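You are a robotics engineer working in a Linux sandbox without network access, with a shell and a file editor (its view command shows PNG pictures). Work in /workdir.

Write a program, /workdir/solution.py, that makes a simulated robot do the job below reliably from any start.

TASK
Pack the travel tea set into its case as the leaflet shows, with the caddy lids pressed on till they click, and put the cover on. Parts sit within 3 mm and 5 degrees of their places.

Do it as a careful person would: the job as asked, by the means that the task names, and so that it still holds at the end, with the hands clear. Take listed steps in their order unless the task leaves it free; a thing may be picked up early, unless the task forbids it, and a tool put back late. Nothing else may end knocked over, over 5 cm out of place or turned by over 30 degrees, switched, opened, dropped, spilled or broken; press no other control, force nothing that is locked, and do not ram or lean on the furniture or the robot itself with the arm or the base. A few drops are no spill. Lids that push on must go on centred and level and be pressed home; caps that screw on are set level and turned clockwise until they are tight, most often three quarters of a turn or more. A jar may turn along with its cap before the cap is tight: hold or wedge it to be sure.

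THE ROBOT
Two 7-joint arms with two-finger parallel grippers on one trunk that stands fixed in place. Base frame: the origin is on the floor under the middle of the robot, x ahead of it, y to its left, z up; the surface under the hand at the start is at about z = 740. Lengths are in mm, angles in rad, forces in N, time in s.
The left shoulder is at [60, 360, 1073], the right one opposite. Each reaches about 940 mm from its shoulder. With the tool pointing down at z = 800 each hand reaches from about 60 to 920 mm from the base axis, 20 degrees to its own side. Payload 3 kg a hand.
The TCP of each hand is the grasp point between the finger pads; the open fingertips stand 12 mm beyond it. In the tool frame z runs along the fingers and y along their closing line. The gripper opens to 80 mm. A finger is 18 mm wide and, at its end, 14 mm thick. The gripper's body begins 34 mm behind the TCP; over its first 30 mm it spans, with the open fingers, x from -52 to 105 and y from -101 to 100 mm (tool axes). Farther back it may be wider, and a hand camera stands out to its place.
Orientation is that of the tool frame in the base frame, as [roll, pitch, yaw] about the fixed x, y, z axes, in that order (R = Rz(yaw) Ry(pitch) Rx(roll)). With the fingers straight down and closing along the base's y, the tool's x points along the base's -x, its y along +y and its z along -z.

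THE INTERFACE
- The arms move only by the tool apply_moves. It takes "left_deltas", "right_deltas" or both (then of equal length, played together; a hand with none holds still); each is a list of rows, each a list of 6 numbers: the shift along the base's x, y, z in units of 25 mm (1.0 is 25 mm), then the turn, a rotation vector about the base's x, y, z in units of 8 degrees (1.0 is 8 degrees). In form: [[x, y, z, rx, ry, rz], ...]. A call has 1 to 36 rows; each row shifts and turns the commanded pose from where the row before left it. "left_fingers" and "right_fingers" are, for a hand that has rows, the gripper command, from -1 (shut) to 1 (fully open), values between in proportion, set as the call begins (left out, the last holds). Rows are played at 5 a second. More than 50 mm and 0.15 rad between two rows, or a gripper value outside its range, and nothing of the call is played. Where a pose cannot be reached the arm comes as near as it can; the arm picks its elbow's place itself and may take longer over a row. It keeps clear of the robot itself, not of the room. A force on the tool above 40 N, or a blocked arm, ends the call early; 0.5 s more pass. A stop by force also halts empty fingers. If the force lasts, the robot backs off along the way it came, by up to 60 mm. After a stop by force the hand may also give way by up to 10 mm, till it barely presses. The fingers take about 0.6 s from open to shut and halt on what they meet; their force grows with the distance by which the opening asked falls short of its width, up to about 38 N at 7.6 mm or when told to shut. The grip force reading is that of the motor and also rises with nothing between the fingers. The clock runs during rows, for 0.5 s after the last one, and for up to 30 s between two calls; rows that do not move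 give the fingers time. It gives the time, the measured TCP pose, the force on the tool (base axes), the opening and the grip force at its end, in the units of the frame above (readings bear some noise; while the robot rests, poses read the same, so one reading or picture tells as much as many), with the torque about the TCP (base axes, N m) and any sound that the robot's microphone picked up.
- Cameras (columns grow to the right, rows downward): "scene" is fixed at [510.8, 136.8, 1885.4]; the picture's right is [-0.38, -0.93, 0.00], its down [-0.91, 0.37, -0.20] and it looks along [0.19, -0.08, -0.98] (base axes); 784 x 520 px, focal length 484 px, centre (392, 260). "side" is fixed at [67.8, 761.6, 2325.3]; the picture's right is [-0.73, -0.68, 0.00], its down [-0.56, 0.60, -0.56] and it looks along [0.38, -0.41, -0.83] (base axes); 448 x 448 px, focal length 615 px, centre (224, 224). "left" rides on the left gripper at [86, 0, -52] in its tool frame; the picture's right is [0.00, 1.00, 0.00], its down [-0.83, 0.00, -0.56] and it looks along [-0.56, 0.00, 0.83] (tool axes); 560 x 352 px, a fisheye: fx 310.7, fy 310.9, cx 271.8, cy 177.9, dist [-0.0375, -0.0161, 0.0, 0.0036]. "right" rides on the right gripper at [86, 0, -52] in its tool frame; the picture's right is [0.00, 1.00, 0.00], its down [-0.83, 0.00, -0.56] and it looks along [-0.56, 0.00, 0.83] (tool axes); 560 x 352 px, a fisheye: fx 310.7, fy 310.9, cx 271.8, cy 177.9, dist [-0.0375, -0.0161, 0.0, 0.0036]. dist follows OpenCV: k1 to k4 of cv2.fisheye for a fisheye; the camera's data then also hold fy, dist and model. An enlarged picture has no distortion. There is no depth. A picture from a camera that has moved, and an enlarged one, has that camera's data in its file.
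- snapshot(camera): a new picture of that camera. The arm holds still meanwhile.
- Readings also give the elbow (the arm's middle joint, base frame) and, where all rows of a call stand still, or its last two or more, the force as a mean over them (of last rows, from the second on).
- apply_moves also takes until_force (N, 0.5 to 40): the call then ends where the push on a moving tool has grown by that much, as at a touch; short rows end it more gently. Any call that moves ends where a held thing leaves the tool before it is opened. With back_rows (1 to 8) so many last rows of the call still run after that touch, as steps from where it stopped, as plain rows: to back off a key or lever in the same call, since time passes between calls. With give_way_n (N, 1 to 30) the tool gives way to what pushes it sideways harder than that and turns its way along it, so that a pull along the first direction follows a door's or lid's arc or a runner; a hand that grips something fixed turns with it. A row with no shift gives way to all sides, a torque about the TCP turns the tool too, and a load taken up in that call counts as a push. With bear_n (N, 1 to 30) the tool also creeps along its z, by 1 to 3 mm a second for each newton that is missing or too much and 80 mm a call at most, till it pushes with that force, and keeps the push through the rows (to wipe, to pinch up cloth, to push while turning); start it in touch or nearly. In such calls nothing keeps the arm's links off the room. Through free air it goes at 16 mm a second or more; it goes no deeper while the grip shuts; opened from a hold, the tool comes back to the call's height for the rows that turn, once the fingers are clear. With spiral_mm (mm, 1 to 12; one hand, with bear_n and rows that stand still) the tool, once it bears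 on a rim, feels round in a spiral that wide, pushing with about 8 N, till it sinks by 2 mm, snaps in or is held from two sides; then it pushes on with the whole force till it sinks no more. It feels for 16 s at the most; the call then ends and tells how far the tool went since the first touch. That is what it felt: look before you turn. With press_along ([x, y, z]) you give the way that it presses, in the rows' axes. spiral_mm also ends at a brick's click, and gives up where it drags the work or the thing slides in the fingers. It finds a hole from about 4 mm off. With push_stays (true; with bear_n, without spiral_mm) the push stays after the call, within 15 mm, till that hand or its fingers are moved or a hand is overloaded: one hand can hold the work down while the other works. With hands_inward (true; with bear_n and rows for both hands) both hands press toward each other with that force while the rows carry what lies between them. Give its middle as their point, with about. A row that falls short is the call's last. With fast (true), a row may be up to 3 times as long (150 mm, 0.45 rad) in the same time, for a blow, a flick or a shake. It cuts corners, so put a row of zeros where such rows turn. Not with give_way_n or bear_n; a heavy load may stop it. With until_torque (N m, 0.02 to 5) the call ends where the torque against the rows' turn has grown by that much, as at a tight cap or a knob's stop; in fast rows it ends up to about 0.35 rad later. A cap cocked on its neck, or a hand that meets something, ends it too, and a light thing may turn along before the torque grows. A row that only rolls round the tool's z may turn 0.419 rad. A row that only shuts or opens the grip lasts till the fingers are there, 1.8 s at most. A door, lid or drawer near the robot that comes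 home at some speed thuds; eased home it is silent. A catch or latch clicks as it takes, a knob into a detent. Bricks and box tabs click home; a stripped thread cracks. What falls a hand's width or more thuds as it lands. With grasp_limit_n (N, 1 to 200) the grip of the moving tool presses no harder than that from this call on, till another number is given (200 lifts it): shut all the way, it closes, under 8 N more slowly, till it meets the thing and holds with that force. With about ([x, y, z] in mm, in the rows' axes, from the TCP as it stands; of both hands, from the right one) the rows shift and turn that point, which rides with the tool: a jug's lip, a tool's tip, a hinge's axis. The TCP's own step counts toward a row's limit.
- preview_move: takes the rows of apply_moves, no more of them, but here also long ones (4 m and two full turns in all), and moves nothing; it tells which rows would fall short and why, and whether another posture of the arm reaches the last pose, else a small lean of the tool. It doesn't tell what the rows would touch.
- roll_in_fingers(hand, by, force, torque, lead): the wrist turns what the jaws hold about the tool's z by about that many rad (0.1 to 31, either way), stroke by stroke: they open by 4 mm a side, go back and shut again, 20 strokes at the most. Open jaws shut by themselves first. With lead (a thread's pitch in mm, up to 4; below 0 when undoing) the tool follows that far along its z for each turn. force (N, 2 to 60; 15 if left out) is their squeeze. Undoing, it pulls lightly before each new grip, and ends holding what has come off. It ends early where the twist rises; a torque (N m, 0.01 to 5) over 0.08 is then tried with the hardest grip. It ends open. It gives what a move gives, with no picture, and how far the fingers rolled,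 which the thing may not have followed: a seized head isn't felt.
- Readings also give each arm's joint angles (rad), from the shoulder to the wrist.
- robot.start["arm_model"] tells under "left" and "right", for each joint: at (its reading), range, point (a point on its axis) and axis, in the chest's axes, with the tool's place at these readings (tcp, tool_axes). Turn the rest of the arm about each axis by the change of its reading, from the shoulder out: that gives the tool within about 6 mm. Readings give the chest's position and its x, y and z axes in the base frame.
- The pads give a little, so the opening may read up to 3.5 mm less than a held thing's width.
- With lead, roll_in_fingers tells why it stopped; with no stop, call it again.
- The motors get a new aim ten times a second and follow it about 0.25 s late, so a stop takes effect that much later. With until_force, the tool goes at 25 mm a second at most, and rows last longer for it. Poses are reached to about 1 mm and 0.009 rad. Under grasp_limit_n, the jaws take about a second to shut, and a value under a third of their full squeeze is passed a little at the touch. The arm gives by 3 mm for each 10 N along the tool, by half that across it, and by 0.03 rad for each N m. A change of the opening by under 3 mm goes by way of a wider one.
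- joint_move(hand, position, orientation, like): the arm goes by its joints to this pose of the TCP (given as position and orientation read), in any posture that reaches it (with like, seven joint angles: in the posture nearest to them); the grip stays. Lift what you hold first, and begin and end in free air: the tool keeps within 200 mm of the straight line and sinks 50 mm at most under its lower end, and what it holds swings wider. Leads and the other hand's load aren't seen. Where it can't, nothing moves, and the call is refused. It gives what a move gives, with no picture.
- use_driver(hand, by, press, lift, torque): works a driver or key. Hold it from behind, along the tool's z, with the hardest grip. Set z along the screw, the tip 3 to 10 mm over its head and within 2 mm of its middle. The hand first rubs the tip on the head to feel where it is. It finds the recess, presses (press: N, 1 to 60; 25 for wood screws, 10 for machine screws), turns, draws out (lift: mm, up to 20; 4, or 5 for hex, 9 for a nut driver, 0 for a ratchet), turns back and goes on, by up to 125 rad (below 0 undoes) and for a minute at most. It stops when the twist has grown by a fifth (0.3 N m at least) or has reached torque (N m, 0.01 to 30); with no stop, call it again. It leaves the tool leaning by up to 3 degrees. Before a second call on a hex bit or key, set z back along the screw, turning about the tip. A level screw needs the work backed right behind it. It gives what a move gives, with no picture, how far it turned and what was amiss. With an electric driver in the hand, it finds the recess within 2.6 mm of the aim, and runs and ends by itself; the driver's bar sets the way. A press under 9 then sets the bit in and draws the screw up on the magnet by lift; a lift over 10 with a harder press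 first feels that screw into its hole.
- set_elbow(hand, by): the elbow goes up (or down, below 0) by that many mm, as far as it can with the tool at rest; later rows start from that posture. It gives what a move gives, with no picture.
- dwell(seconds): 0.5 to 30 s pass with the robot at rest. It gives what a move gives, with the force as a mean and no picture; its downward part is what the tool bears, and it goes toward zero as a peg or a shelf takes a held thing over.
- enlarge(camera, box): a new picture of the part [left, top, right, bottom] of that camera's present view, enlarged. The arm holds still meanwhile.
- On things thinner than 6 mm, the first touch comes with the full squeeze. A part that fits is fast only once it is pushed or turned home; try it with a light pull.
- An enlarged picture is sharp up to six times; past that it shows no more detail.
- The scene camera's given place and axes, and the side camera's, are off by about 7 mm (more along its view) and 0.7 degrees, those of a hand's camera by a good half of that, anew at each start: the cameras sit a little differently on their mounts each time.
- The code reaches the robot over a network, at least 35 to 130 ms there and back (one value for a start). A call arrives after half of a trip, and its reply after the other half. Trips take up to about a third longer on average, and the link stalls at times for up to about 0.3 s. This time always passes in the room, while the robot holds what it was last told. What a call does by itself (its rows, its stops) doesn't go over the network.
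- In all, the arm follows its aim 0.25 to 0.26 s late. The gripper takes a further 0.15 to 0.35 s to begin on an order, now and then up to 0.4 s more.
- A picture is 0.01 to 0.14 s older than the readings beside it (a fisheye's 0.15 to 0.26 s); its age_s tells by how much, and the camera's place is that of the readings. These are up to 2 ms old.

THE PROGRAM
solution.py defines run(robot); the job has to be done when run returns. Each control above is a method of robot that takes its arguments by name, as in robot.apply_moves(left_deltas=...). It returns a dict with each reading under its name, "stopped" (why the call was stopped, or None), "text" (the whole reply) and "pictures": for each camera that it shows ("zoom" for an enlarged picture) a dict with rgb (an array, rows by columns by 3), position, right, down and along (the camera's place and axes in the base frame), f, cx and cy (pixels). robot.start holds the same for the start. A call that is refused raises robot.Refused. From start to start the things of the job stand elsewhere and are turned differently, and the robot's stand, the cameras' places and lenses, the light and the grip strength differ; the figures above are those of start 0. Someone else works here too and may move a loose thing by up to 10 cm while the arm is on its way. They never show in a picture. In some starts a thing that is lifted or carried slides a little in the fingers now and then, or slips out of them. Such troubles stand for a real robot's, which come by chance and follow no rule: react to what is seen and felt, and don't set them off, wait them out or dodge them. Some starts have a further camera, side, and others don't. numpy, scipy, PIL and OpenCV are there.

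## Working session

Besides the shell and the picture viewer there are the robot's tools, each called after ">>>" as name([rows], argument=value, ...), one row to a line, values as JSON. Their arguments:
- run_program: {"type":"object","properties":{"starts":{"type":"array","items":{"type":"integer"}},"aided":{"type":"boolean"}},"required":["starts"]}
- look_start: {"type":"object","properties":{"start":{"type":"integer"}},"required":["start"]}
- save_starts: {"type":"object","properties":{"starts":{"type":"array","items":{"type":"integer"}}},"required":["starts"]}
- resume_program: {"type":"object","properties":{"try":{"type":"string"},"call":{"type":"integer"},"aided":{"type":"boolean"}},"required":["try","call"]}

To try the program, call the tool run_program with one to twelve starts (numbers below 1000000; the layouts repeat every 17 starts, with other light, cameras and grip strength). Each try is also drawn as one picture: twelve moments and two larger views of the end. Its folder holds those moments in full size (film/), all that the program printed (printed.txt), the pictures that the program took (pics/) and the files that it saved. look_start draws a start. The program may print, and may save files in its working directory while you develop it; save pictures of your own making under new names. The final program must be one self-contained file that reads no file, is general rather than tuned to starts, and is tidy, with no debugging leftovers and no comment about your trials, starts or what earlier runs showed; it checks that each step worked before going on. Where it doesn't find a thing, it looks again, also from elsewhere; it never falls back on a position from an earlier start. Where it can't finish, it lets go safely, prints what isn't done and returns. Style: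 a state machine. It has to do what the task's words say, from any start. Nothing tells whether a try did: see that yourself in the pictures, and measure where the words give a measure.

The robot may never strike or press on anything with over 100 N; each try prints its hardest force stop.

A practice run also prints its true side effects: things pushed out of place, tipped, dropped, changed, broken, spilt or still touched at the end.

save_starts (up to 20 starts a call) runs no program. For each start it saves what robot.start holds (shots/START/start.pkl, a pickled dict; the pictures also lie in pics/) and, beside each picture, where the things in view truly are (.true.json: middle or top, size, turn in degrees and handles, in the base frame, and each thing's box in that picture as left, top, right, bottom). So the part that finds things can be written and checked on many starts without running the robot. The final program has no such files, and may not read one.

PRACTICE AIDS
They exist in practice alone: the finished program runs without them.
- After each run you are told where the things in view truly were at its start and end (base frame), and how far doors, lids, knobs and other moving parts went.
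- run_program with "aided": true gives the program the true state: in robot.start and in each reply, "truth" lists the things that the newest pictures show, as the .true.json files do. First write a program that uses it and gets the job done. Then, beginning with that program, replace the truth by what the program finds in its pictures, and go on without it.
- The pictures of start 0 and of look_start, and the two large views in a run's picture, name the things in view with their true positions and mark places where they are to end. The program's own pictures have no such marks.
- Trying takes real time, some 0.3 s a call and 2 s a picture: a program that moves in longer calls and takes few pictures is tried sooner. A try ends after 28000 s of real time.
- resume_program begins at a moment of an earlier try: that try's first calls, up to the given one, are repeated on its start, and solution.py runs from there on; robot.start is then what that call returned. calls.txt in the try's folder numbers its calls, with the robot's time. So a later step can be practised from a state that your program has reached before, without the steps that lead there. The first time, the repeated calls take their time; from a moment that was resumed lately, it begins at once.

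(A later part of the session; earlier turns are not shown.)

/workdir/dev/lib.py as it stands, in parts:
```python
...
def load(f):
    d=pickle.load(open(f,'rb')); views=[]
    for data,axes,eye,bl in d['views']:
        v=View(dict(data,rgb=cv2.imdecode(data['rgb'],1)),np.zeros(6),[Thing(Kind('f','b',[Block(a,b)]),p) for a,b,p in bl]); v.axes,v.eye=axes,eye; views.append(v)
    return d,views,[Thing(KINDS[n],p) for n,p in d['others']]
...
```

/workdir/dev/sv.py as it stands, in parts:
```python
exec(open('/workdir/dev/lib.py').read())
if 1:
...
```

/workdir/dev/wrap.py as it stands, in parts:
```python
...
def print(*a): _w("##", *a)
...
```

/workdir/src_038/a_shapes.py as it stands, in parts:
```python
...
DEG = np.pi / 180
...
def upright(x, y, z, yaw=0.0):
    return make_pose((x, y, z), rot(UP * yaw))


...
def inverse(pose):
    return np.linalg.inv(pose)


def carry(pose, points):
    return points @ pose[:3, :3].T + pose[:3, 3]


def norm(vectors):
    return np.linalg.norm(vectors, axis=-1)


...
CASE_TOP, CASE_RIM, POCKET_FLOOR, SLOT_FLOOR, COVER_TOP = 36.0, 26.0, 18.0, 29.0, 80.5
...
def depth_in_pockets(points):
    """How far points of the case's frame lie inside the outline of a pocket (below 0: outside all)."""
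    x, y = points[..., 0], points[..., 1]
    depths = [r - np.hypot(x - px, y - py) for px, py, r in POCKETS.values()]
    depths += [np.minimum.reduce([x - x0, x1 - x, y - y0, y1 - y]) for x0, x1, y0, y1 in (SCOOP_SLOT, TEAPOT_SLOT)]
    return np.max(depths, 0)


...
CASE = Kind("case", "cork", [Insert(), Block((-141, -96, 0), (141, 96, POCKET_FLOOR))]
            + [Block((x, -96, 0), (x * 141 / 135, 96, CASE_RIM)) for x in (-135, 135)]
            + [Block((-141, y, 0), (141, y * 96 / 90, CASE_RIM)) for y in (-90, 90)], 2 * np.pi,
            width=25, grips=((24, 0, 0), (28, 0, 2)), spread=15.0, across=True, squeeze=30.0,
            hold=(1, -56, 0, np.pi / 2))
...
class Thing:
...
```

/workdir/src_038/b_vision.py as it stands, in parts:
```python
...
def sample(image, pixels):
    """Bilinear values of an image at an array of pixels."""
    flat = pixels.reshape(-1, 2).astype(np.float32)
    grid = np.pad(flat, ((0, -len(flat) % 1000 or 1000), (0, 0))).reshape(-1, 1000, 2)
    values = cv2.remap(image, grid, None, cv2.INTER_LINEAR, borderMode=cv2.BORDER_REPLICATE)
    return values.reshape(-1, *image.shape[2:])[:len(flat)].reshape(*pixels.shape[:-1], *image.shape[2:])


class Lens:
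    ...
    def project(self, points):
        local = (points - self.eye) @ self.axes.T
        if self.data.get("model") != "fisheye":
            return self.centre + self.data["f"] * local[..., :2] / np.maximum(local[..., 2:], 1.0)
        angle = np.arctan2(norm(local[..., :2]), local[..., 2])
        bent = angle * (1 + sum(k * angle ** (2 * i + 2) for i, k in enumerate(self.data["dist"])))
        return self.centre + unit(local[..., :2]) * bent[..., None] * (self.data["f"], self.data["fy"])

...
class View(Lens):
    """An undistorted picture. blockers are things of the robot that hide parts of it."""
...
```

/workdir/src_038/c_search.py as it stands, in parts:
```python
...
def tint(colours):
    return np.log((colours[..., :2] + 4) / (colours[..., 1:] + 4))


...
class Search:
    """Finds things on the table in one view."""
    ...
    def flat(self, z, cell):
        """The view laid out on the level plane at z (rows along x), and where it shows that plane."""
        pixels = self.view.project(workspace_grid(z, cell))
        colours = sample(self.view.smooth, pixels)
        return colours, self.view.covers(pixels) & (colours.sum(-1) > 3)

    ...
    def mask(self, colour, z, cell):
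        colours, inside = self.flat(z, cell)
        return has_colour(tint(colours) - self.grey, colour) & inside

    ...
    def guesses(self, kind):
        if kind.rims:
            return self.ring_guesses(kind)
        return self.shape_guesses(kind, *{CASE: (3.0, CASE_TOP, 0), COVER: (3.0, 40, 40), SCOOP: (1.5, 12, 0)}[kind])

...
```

```bash
cd /workdir && cat src/b_vision.py; grep -n "class Rig" -A75 src/d_robot.py; cat runs/039_start205/pics/006_scene.json; cat runs/039_start205/calls.txt | head -12
```

```text
# ---------------------------------------------------------------- pictures

def sample(image, pixels):
    """Bilinear values of an image at an array of pixels."""
    flat = pixels.reshape(-1, 2).astype(np.float32)
    grid = np.pad(flat, ((0, -len(flat) % 1000 or 1000), (0, 0))).reshape(-1, 1000, 2)
    values = cv2.remap(image, grid, None, cv2.INTER_LINEAR, borderMode=cv2.BORDER_REPLICATE)
    return values.reshape(-1, *image.shape[2:])[:len(flat)].reshape(*pixels.shape[:-1], *image.shape[2:])


class Lens:
    """A camera's place and projection, with the correction (shift, turn) of its mount."""

    def __init__(self, data, mount):
        self.data = data
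        u, _, vt = np.linalg.svd(np.array([data["right"], data["down"], data["along"]]))
        self.given_axes = u @ vt
        self.centre = np.array([data["cx"], data["cy"]]) - 0.5
        self.size = np.array(data["rgb"].shape[1::-1])
        self.remount(mount)

    def remount(self, mount):
        self.mount, self.axes = mount, rot(mount[3:]) @ self.given_axes
        self.eye = self.data["position"] + mount[:3] @ self.given_axes

    def project(self, points):
        local = (points - self.eye) @ self.axes.T
        if self.data.get("model") != "fisheye":
            return self.centre + self.data["f"] * local[..., :2] / np.maximum(local[..., 2:], 1.0)
        angle = np.arctan2(norm(local[..., :2]), local[..., 2])
        bent = angle * (1 + sum(k * angle ** (2 * i + 2) for i, k in enumerate(self.data["dist"])))
        return self.centre + unit(local[..., :2]) * bent[..., None] * (self.data["f"], self.data["fy"])

    def pixels_per_mm(self, point):
        return self.data["f"] / max((point - self.eye) @ self.axes[2], 20.0)

    def covers(self, pixels, border=3):
        return ((pixels > border) & (pixels < self.size - 1 - border)).all(-1)


class View(Lens):
    """An undistorted picture. blockers are things of the robot that hide parts of it."""
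    FAINT = 7.0     # an edge of this many grey levels counts half

    def __init__(self, data, mount, blockers=()):
        super().__init__(data, mount)
        self.blockers, self.image = list(blockers), data["rgb"]

    @cached_property
    def smooth(self):
        return cv2.GaussianBlur(self.image.astype(np.float32), (0, 0), 0.7)

    def window(self, pixels, margin):
        """The part of the picture that holds the pixels, and its first corner."""
        low = np.clip(pixels.reshape(-1, 2).min(0) - margin, 0, self.size - 2).astype(int)
        high = np.clip(pixels.reshape(-1, 2).max(0) + margin, low + 2, self.size).astype(int)
        return self.image[low[1]:high[1], low[0]:high[0]], low

    def part(self, points):
        """The view cut down to the points."""
        image, (left, top) = self.window(self.project(points), 4)
        data = dict(self.data, rgb=image.copy(), cx=self.data["cx"] - left, cy=self.data["cy"] - top)
        return View(data, self.mount, self.blockers)

    def edges_at(self, pixels, blur):
        """The edge field at an array of pixels."""
        image, corner = self.window(pixels, 4 * blur + 6)
        return sample(edge_field(image, blur), pixels - corner)

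    def painted(self, pixels, radius):
        """A mask of the picture that is set within the radius of the pixels."""
        mask = np.ones(self.image.shape[:2], np.uint8)
        mask[tuple(np.rint(pixels[self.covers(pixels, 0)]).astype(int).T[::-1])] = 0
        return cv2.distanceTransform(mask, cv2.DIST_L2, 3) <= radius

    def on_plane(self, pixels, z):
        rays = np.concatenate([(pixels - self.centre) / self.data["f"], np.ones_like(pixels[..., :1])], -1) @ self.axes
        return self.eye + rays * ((z - self.eye[2]) / np.minimum(rays[..., 2:], -1e-3))

    def visible(self, points, owner, others):
        """Which points of the owner lie in the picture with nothing in front of them."""
        seen = self.covers(self.project(points))
        sight = unit(self.eye - points)
        for thing in [owner, *others, *self.blockers]:
            size = np.hypot(thing.kind.radius, thing.kind.height / 2) + 2
            ahead = ((thing.middle - points) * sight).sum(1)
            near = seen & (ahead > -size) & (norm(thing.middle - points - ahead[:, None] * sight) < size)
            if near.any():
                steps = np.maximum(ahead[near, None] + np.linspace(-size, size, 48), 1.0)
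                steps = np.minimum(steps, norm(self.eye - points[near])[:, None])
                depth = thing.distance(points[near, None] + steps[..., None] * sight[near, None]).min(1)
                seen[near] = depth > (-0.3 if thing is owner else 0.7)
        return seen

    def outline(self, thing, others):
        """The thing's visible edges: points in its own frame, their pixels and their normals."""
        points, tangents = thing.kind.edges(carry(inverse(thing.pose), self.eye))
        keep = self.visible(carry(thing.pose, points), thing, others)
        points, tangents = points[keep], tangents[keep]
        pixels = self.project(carry(thing.pose, points))
        run = unit(self.project(carry(thing.pose, points + 0.2 * tangents)) - pixels)
        return points, pixels, run[:, ::-1] * (-1, 1)

    def nearest_edges(self, pixels, normals, reach):
        """For each pixel, the way along its normal to the best edge within reach, and that edge's contrast."""
        ticks = np.arange(-round(2 * reach) - 3, round(2 * reach) + 4) / 2
        colours = sample(self.smooth, pixels[:, None] + ticks[:, None] * normals[:, None])
        contrast = norm(colours[:, 4:] - colours[:, :-4])
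        before, here, after, ticks = contrast[:, :-2], contrast[:, 1:-1], contrast[:, 2:], ticks[3:-3]
        merit = np.sqrt(here) * ((here >= before) & (here > after)) / (1 + (ticks / reach) ** 2)
        best = np.arange(len(pixels)), merit.argmax(1)
        bend = np.minimum(before[best] - 2 * here[best] + after[best], -1e-6)
        way = ticks[best[1]] + np.clip(0.25 * (before[best] - after[best]) / bend, -0.25, 0.25)
        return way, here[best] * (merit[best] > 0)


def edge_field(image, blur):
    """Per pixel, the doubled direction of the colour gradient; its length nears 1 on a clear edge."""
    blur = max(0.8, round(blur * 2) / 2)
    field = np.zeros((*image.shape[:2], 2), np.float32)
    strength = np.full(image.shape[:2], 3 * (2 * View.FAINT) ** 2, np.float32)
    for channel in range(3):
        smooth = cv2.GaussianBlur(image[..., channel].astype(np.float32), (0, 0), blur)
        gx, gy = (cv2.Sobel(smooth, cv2.CV_32F, i, 1 - i, scale=blur / 3.2) for i in (1, 0))
        field[..., 0] += gx * gx - gy * gy
        field[..., 1] += 2 * gx * gy
        strength += gx * gx + gy * gy
    field /= strength[..., None]
    return field


def doubled(normals):
    return np.stack([normals[..., 0] ** 2 - normals[..., 1] ** 2, 2 * normals[..., 0] * normals[..., 1]], -1)


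# ---------------------------------------------------------------- fitting models to pictures

def slide(thing, view, others, reach, cell, axes=np.eye(3)[:2]):
    """Shifts the thing over a grid along two axes to where its edges agree best. Returns the agreement."""
    points, pixels, normals = view.outline(thing, others)
    thing.match, thing.edges_seen = 0.0, len(points)
    if len(points) < 12:
        return 0.0
    world = carry(thing.pose, points)
    ticks = np.arange(-reach, reach + cell / 2, cell)
    shifts = np.stack(np.meshgrid(ticks, ticks), -1).reshape(-1, 2)
    slopes = np.stack([view.project(world + axis) - pixels for axis in axes])
    edges = view.edges_at(pixels + np.tensordot(shifts, slopes, 1), 0.6 * cell * view.pixels_per_mm(thing.middle))
    agreement = np.einsum("ijk,jk", edges, doubled(normals)) / len(points)
    thing.pose, thing.match = shifted(thing.pose, shifts[agreement.argmax()] @ axes), agreement.max()
    return thing.match


def likeliest(trials):
    """The trial with the most edges found, less a price for those missed."""
    price = 0.55 * max(trial.match for trial in trials)
    return max(trials, key=lambda trial: trial.edges_seen * (trial.match - price))


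def swivel(thing, view, others, turns, reach, cell):
    """Like slide, trying each of the turns about the thing's axis as well."""
    trials = [Thing(thing.kind, thing.pose @ upright(0, 0, 0, turn)) for turn in turns]
    for trial in trials:
        slide(trial, view, others, reach, cell)
    thing.pose = likeliest(trials).pose


STANDING = np.array([20, 20, 0.001, 1e-5, 1e-5, 0.3])
FREE = np.array([20, 20, 20, 0.3, 0.3, 0.3])
ASIDE = np.array([20, 0.12, 0.05, 1e-4, 0.002, 1e-4])
SUNK = np.array([0.08, 0.12, 20, 1e-4, 0.002, 1e-4])
SPUN = np.array([0.1, 0.1, 0.001, 1e-5, 1e-5, 0.3])


def fit(thing, views, others, slack=STANDING, reaches=(2.0, 1.2, 0.7, 0.5), axes=np.eye(3)):
    """Refines the thing's pose on the edges of the views and sets its match.

    slack is how far it may shift along and turn about the axes (columns) for the price of one misfit edge.
    """
    pivot = make_pose(UP * thing.kind.height / 2)
    start, step = thing.pose @ pivot, np.zeros(6)
    probes = np.diag([0.1, 0.1, 0.1, 0.002, 0.002, 0.002])

    def placed(change):
        return nudged(start, change) @ inverse(pivot)

    for reach in reaches:
        rows, misses, weights = [], [], []
        for view in views:
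            scale = view.pixels_per_mm(thing.middle)
            points, pixels, normals = view.outline(thing, others)
            way, contrast = view.nearest_edges(pixels, normals, max(reach * scale, 1.5))
            slopes = [((view.project(carry(placed(step + p), points)) - pixels) * normals).sum(1) / p.sum()
                      for p in probes]
            spread = max(0.25 * reach * scale, 0.45)
            rows.append(np.stack(slopes, 1) / spread)
            misses.append(way / spread)
            weights.append(contrast ** 2 / (contrast ** 2 + View.FAINT ** 2))
        rows, misses, weights = np.vstack(rows), np.concatenate(misses), np.concatenate(weights)
        thing.edges_seen = len(misses)
        if len(misses) < 12:
            thing.match = 0.0
            return 0.0
        stiffness = np.kron(np.eye(2), axes) / slack ** 2 @ np.kron(np.eye(2), axes.T)
        if not thing.kind.period:
            stiffness[3:, 3:] += 1e8 * np.outer(thing.pose[:3, 2], thing.pose[:3, 2])
        change = np.zeros(6)
        for _ in range(6):
            trust = weights / (1 + (misses - rows @ change) ** 2)
            change = np.linalg.solve(rows.T * trust @ rows + stiffness, rows.T * trust @ misses - stiffness @ step)
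        step += change
        thing.pose = placed(step)
    thing.match = float(np.mean(weights * (abs(misses - rows @ change) < 2)))
    return thing.match


def fit_from(starts, kind, views, others, slack):
    """The best of the fits from several poses."""
    trials = [Thing(kind, pose) for pose in starts]
    for trial in trials:
        fit(trial, views, others, slack)
    return likeliest(trials)


def fit_well(thing, views, others, slack=STANDING):
    """Like fit, but a thing whose edges are easily mixed up is jolted as long as that helps."""
    fit(thing, views, others, slack)
    jolts = [np.multiply(jolt, sign) for jolt in thing.kind.jolts for sign in (-1, 1) if slack is FREE or not jolt[2]]
    for _ in range(3 if jolts else 0):
        best = fit_from([thing.pose @ upright(*jolt) for jolt in jolts], thing.kind, views, others, slack)
        if best.match < thing.match + 0.02:
            break
        thing.pose, thing.match, thing.edges_seen = best.pose, best.match, best.edges_seen
    return thing.match


def fit_held(thing, view, others, closing):
    """Fits a thing between pads that close along the given line, and returns its match.

    It may sit off along the pads or have slid down between them, and the teapot may have spun. One view hardly
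    tells how far away a thing is, so any other change must fit much better.
    """
    if thing.kind is TEAPOT:
        fit_well(thing, [view], others, SPUN)
    level = unit(np.cross(closing, UP))
    axes, trials = np.stack([level, closing, np.cross(level, closing)], 1), []
    for spans, slack, price in (((8, 0.5), ASIDE, 0.0), ((0.5, 8), SUNK, 0.02), ((16, 16), FREE, 0.2)):
        near, far = Thing(thing.kind, thing.pose), Thing(thing.kind, thing.pose)
        slide(far, view, others, max(spans), max(spans) / 12, (axes[:, [0, 2]] * spans / max(spans)).T)
        for trial in (near, far):
            reaches = (3.0, 2.0, 1.2, 0.7, 0.5)[slack is not FREE:]
            trials.append((fit(trial, [view], others, slack, reaches, axes) - price, trial))
    best = max(trials, key=lambda pair: pair[0])[1]
    thing.pose, thing.match = best.pose, best.match
    return fit_well(thing, [view], others, SPUN) if thing.kind is TEAPOT else thing.match


def orient(thing, view, others, reach):
    """Finds a round thing, and the way that its spout or lip points."""
    if slide(thing, view, others, reach, 1.0) < 0.25:
        return
    slack, first = np.array([20, 20, 2, 1e-5, 1e-5, 0.3]), Thing(thing.kind, thing.pose)
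    fit(first, [view], others, slack)
    swivel(first, view, others, np.arange(0, 360, 3) * DEG, 0, 1.2)
    second = Thing(thing.kind, first.pose)
    swivel(second, view, others, np.arange(168, 193, 3) * DEG, 0, 1.2)
    best = fit_from([first.pose, second.pose], thing.kind, [view], others, slack)
    thing.pose = make_pose(thing.position, best.pose[:3, :3])


def sighting(case, view):
    """The case as one view shows it, however far off the camera's mount is."""
    trials = [Thing(CASE, shifted(case.pose, depth * view.axes[2])) for depth in (-9, 0, 9)]
    for trial in trials:
        swivel(trial, view, [], np.arange(-4.5, 4.6, 1.5) * DEG, 48, 3.0)
        fit(trial, [view], [], FREE, (5, 3, 2, 1.2, 0.8, 0.8))
    return max(trials, key=lambda trial: trial.match)


def calibrate(views, case, case_slack):
    """Refines the case's pose and returns the correction of a camera's mount; None if the views do not agree."""
    slack, guess = np.r_[5, 5, 5, np.full(3, 0.5 * DEG), case_slack], np.zeros(12)
    sightings = [sighting(case, view) for view in views]

    def misses(x):
        pose, found = nudged(case.pose, x[6:] * slack[6:]), []
        for view, points, pixels, normals in marks:
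            view.remount(x[:6] * slack[:6])
            found.append(((view.project(carry(pose, points)) - pixels) * normals).sum(1))
        return found

    for reach in (1.5, 4.0, 2.0, 1.5):
        marks, counts = [], []
        for view, seen in zip(views, sightings):
            points, pixels, normals = view.outline(seen, [])
            way, contrast = view.nearest_edges(pixels, normals, reach)
            good = (contrast > 2 * View.FAINT) & (abs(way) < 0.7 * reach)
            marks.append((view, points[good], (pixels + way[:, None] * normals)[good], normals[good]))
            counts.append(len(points) + 1)
        guess = least_squares(lambda x: np.concatenate([*misses(x), 0.7 * x]), guess, loss="soft_l1").x
        shares = [(abs(left) < 1).sum() / count for left, count in zip(misses(guess), counts)]
        sightings = [Thing(CASE, nudged(case.pose, guess[6:] * slack[6:]))] * len(views)
    if min(shares) < 0.55 or norm(guess[:6]) > 7:
        return None
    case.pose = sightings[0].pose
    return guess[:6] * slack[:6]
200:class Rig:
201-    """The robot's arms and cameras."""
202-
203-    def __init__(self, robot):
204-        self.robot, self.start, self.readings = robot, robot.start, dict(robot.start)
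205-        self.arms = [Arm(self, "left"), Arm(self, "right")]
206-        self.mounts = {camera: np.zeros(6) for camera in ("scene", "left", "right")}
207-
208-    def call(self, control, **arguments):
209-        reply = getattr(self.robot, control)(**arguments)
210-        self.readings.update({"heard": None, **reply})
211-        return reply
212-
213-    def lens(self, camera):
214-        """The camera's whole view, from where it is now."""
215-        data = self.start["pictures"][camera]
216-        for arm in self.arms:
217-            if arm.name == camera:
218-                axes = Rotation.from_euler("xyz", self.start[f"{camera}_orientation"]).as_matrix()
219-                moved = arm.pose @ inverse(make_pose(self.start[f"{camera}_position"], axes))
220-                data = dict(data, position=carry(moved, data["position"]),
221-                            **{key: moved[:3, :3] @ data[key] for key in ("right", "down", "along")})
222-        return Lens(data, self.mounts[camera])
223-
224-    def _enlarge(self, camera, low, high):
225-        return self.call("enlarge", camera=camera, box=np.r_[low, high].round(1).tolist())["pictures"]["zoom"]
226-
227-    def look(self, camera, points):
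228-        """An enlarged picture of the part of the camera's view that holds the points."""
229-        lens = self.lens(camera)
230-        pixels = np.clip(lens.project(points), 0, lens.size)
231-        low, high = pixels.min(0) - 4, pixels.max(0) + 4
232-        half = np.maximum(high - low, 60) / 2
233-        middle = np.clip((low + high) / 2, np.minimum(half, lens.size / 2), np.maximum(lens.size - half, lens.size / 2))
234-        data = self._enlarge(camera, np.maximum(middle - half, 0), np.minimum(middle + half, lens.size))
235-        blockers = [hand_part(block, arm.pose) for arm in self.arms
236-                    for block in fingers(arm.width) + (HAND_BODY[:1] if arm.name == camera else HAND_BODY)]
237-        return View(data, self.mounts[camera], blockers)
238-
239-    def panorama(self, corners, mm_per_pixel=0.8):
240-        """The scene camera's view of a flat region, put together from enlarged pictures."""
241-        lens = self.lens("scene")
242-        zoom = max(1.0, 1 / (mm_per_pixel * lens.pixels_per_mm(corners.mean(0))))
243-        outline = lens.project(corners).astype(np.float32)
244-        low, high = np.maximum(outline.min(0), 0), np.minimum(outline.max(0), lens.size)
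245-        tile = lens.size / zoom
246-        counts = np.ceil((high - low) / (tile - 2)).astype(int)
247-        whole = dict(lens.data, f=lens.data["f"] * zoom, cx=(lens.data["cx"] - low[0]) * zoom,
248-                     cy=(lens.data["cy"] - low[1]) * zoom)
249-        whole["rgb"] = np.zeros((*np.ceil((high - low) * zoom).astype(int)[::-1], 3), np.uint8)
250-        for index in np.ndindex(*counts):
251-            corner = np.minimum(low + (tile - 2) * index, lens.size - tile)
252-            square = (corner + tile * np.array([(0, 0), (1, 0), (1, 1), (0, 1)])).astype(np.float32)
253-            if cv2.intersectConvexConvex(square, cv2.convexHull(outline))[0] > 0:
254-                data = self._enlarge("scene", corner, corner + tile)
255-                scale = whole["f"] / data["f"]
256-                warp = np.array([[scale, 0, whole["cx"] - 0.5 - scale * (data["cx"] - 0.5)],
257-                                 [0, scale, whole["cy"] - 0.5 - scale * (data["cy"] - 0.5)]])
258-                cv2.warpAffine(data["rgb"], warp, whole["rgb"].shape[1::-1], whole["rgb"], cv2.INTER_LINEAR,
259-                               cv2.BORDER_TRANSPARENT)
260-        return View(whole, self.mounts["scene"])
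{"position": [541.3, 305.7, 1863.9], "right": [-0.7224, -0.6915, 0.0], "down": [-0.6655, 0.6952, -0.2717], "along": [0.1878, -0.1962, -0.9624], "f": 434.4, "cx": 392.0, "cy": 260.0, "age_s": 0.072}1 2.4 s apply_moves
2 4.7 s joint_move
3 6.5 s apply_moves
4 8.8 s joint_move
5 8.9 s snapshot
6 9.7 s snapshot
7 10.4 s snapshot
8 11.1 s snapshot
9 11.8 s snapshot
10 12.5 s snapshot
11 13.2 s snapshot
12 13.9 s snapshot
```

```bash
cd /workdir && cat > tmp/d205.py <<'E'
exec(open('/workdir/dev/lib.py').read())
import json
from PIL import Image
d=json.load(open('runs/039_start205/pics/006_scene.json')); d={k:np.array(v) if isinstance(v,list) else v for k,v in d.items()}; d['rgb']=np.array(Image.open('runs/039_start205/pics/006_scene.png').convert('RGB'))
v=View(d,np.zeros(6)); s=Search(v,740.0); print('grey',s.grey)
c=Thing(CASE,upright(741,-70,740,-90*DEG))
pts=carry(c.pose,np.array([(x,y,CASE_TOP) for x in np.arange(-120,121,4) for y in np.arange(-75,76,4)]))
loc=carry(inverse(c.pose),pts); pts=pts[depth_in_pockets(loc)<-4]
col=sample(v.smooth,v.project(pts)); t=tint(col)-s.grey
print(np.percentile(np.degrees(np.arctan2(t[:,1],t[:,0])),[5,25,50,75,95]),np.percentile(norm(t),[5,50,95]), np.median(col,0))
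m=s.mask('cork',740+CASE_TOP,3.0); f=s.flat(740+CASE_TOP,3.0)[0].astype(np.uint8)
cv2.imwrite('tmp/o.png',cv2.resize(np.vstack([f[...,::-1],np.repeat(m[...,None],3,2).astype(np.uint8)*255]),None,fx=3,fy=3,interpolation=0))
print(s.guesses(CASE))
E
python tmp/d205.py; ls shots | wc -l; ls runs | wc -l; ls runs/037_start193/pics | head -8
```

```text
grey [-0.01  0.08]
[66.64 88.88 90.77 91.99 93.6 ] [0.16 0.19 0.25] [147.02 148.77 111.43]
[]
24
210
000_left.json
000_left.png
000_right.json
000_right.png
000_scene.json
000_scene.png
000_side.json
000_side.png
```

View /workdir/tmp/o.png

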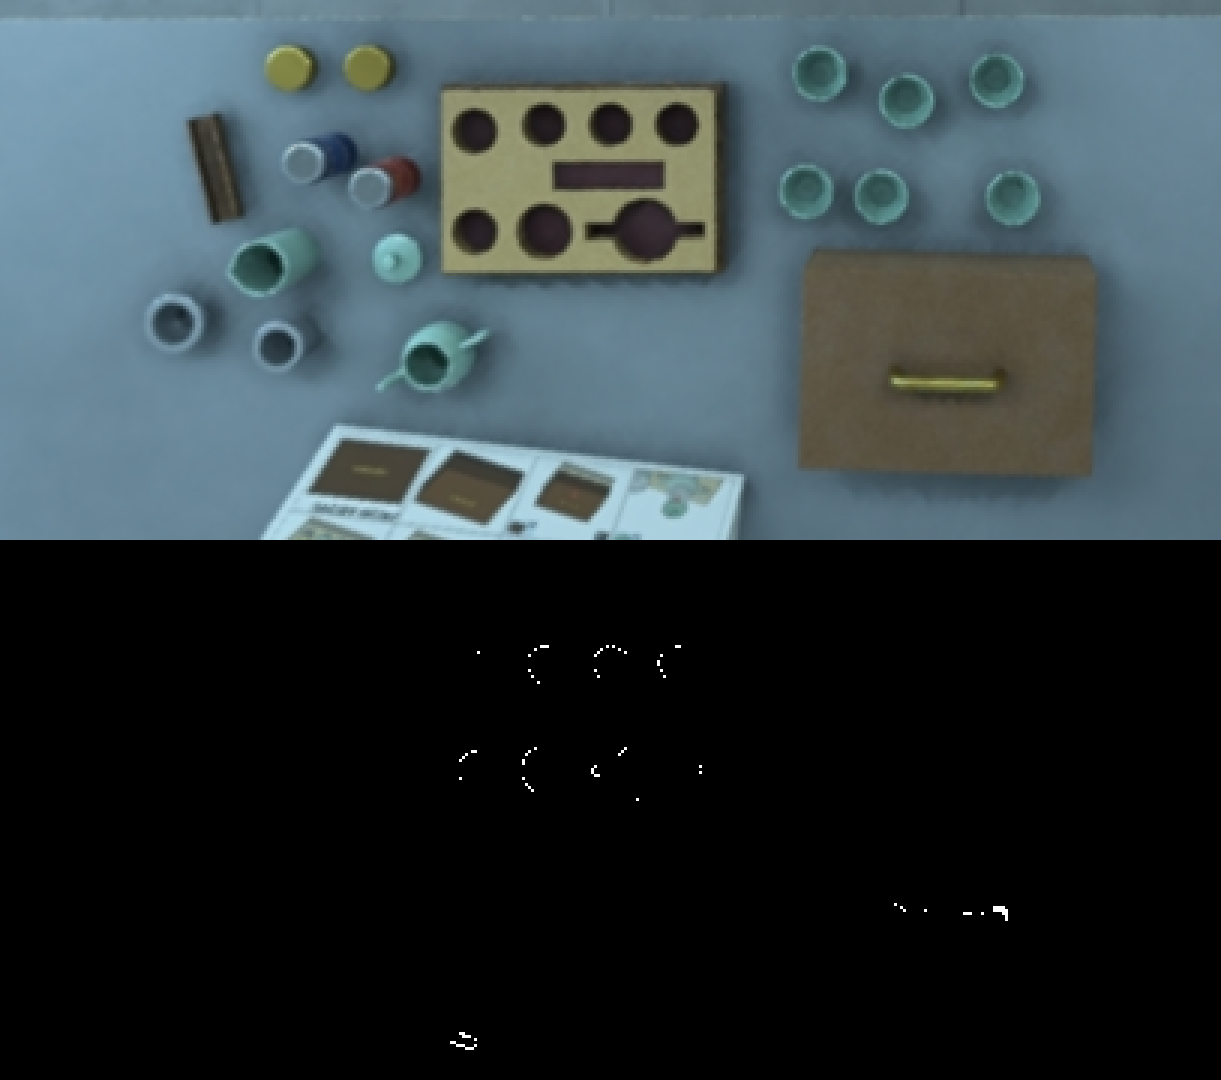

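```bash
cd /workdir && cat > tmp/cast.py <<'E'
exec(open('/workdir/dev/lib.py').read())
import json,re
from PIL import Image
def pic(f):
    d=json.load(open(f+'.json')); d={k:np.array(v) if isinstance(v,list) else v for k,v in d.items()}; d['rgb']=np.array(Image.open(f+'.png').convert('RGB')); return d
runs={}
for r in sorted(glob.glob('runs/*_start*')):
    m=re.match(r'runs/\d+_start(\d+)$',r)
    if m and os.path.exists(r+'/pics/000_scene.png') and os.path.exists(r+'/pics/000_left.png'): runs[int(m[1])]=r
if __name__=='__main__':
  rows=[]
  for n,r in sorted(runs.items()):
    row=[n]
    for cam in ('scene','left','right'):
        v=View(pic(f'{r}/pics/000_{cam}'),np.zeros(6)); s=Search(v,740.)
        c,i=s.flat(740.,8.); t=tint(c[i]); med=np.median(t,0) if len(t) else np.zeros(2)
        row+=[*med,*s.grey,(norm(t-med)<0.08).mean() if len(t) else 0]
    rows.append(row)
  a=np.array(rows); print(len(a))
  for k,cam in enumerate(('scene','left','right')):
    b=a[:,1+5*k:6+5*k]; print(cam,'norm',np.percentile(norm(b[:,:2]),[5,50,90,95,100]),'share',np.percentile(b[:,4],[0,5,50]))
    for j in np.argsort(-norm(b[:,:2]))[:10]: print('  ',int(a[j,0]),b[j])
E
python tmp/cast.py; cat runs/039_start210/calls.txt | sed -n 30,140p | awk '{printf "%s %s %s; ", $1,$2,$4}'
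```

```text
50
scene norm [0.01 0.04 0.1  0.1  0.26] share [0.69 0.7  0.72]
   205 [-0.24 -0.11 -0.02  0.05  0.7 ]
   179 [-0.11 -0.01 -0.11 -0.01  0.73]
   178 [0.04 0.09 0.03 0.09 0.71]
   181 [-0.08 -0.05 -0.09 -0.06  0.71]
   213 [0.05 0.09 0.04 0.08 0.78]
   167 [0.04 0.09 0.04 0.08 0.71]
   189 [-0.07 -0.06 -0.08 -0.06  0.73]
   195 [0.02 0.09 0.01 0.08 0.77]
   210 [0.06 0.05 0.06 0.05 0.71]
   212 [-0.04 -0.07 -0.05 -0.07  0.72]
left norm [0.02 0.04 0.09 0.1  0.21] share [0.56 0.58 0.6 ]
   214 [0.16 0.14 0.14 0.11 0.58]
   213 [0.06 0.12 0.05 0.1  0.6 ]
   206 [0.05 0.08 0.04 0.06 0.58]
   207 [0.03 0.09 0.02 0.08 0.59]
   178 [0.02 0.1  0.   0.08 0.58]
   167 [0.04 0.09 0.03 0.07 0.6 ]
   195 [-0.02  0.08 -0.03  0.07  0.58]
   189 [-0.06 -0.05 -0.07 -0.06  0.58]
   181 [-0.05 -0.05 -0.06 -0.06  0.62]
   197 [ 0.    0.07 -0.01  0.05  0.59]
right norm [0.01 0.05 0.09 0.11 0.12] share [0.54 0.56 0.58]
   213 [0.07 0.1  0.06 0.09 0.6 ]
   195 [0.02 0.11 0.   0.08 0.55]
   182 [0.1  0.05 0.09 0.04 0.6 ]
   201 [-0.08 -0.08 -0.08 -0.09  0.6 ]
   180 [0.05 0.07 0.03 0.04 0.56]
   181 [-0.07 -0.06 -0.08 -0.07  0.6 ]
   196 [-0.06 -0.06 -0.07 -0.07  0.6 ]
   197 [-0.02  0.08 -0.03  0.05  0.54]
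   210 [0.05 0.07 0.04 0.05 0.6 ]
   215 [-0.08 -0.02 -0.09 -0.03  0.59]
30 81.7 enlarge; 31 86.3 apply_moves; 32 86.5 enlarge; 33 100.8 apply_moves; 34 103.1 joint_move; 35 103.2 enlarge; 36 103.3 enlarge; 37 104.9 enlarge; 38 105.0 enlarge; 39 105.1 enlarge; 40 105.2 enlarge; 41 105.4 enlarge; 42 105.5 enlarge; 43 105.6 enlarge; 44 105.8 enlarge; 45 105.9 enlarge; 46 116.4 joint_move; 47 119.6 apply_moves; 48 119.7 enlarge; 49 123.6 apply_moves; 50 123.7 enlarge; 51 127.9 apply_moves; 52 128.0 enlarge; 53 143.8 apply_moves; 54 146.1 joint_move; 55 148.4 joint_move; 56 150.2 apply_moves; 57 150.3 enlarge; 58 153.2 apply_moves; 59 153.3 enlarge; 60 156.0 apply_moves; 61 158.3 joint_move; 62 160.6 enlarge; 63 160.7 enlarge; 64 160.9 enlarge; 65 161.0 enlarge; 66 161.1 enlarge; 67 161.2 enlarge; 68 161.4 enlarge; 69 161.5 enlarge; 70 161.6 enlarge; 71 165.4 joint_move; 72 168.8 apply_moves; 73 169.0 enlarge; 74 172.8 apply_moves; 75 172.9 enlarge; 76 177.4 apply_moves; 77 177.5 enlarge; 78 193.3 apply_moves; 79 195.6 joint_move; 80 197.9 joint_move; 81 201.1 apply_moves; 82 201.2 enlarge; 83 205.1 apply_moves; 84 205.2 enlarge; 85 209.4 apply_moves; 86 209.5 enlarge; 87 227.0 apply_moves; 88 229.3 joint_move; 89 231.8 joint_move; 90 233.6 apply_moves; 91 233.7 enlarge; 92 236.6 apply_moves; 93 236.7 enlarge; 94 239.5 apply_moves; 95 241.8 joint_move; 96 244.1 enlarge; 97 244.2 enlarge; 98 244.3 enlarge; 99 244.5 enlarge; 100 244.6 enlarge; 101 244.7 enlarge; 102 244.8 enlarge; 103 244.9 enlarge; 104 245.1 enlarge; 105 248.8 joint_move; 106 252.2 apply_moves; 107 252.3 enlarge; 108 257.4 apply_moves; 109 257.5 enlarge; 110 262.3 apply_moves; 111 262.4 enlarge; 112 277.7 apply_moves; 113 280.0 joint_move; 114 282.5 joint_move; 115 285.7 apply_moves; 116 285.8 enlarge; 117 289.6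 apply_moves; 118 289.7 enlarge; 119 293.9 apply_moves; 120 294.1 enlarge; 121 309.8 apply_moves; 122 312.2 joint_move; 123 314.6 joint_move; 124 316.5 apply_moves; 125 316.6 enlarge; 126 319.5 apply_moves; 127 319.6 enlarge; 128 322.4 apply_moves; 129 324.7 joint_move; 130 326.8 enlarge; 131 326.9 enlarge; 132 327.0 enlarge; 133 327.2 enlarge; 134 327.3 enlarge; 135 327.4 enlarge; 136 327.5 enlarge; 137 327.6 enlarge; 138 327.8 enlarge; 139 331.6 joint_move; 140 335.0 apply_moves; 
```

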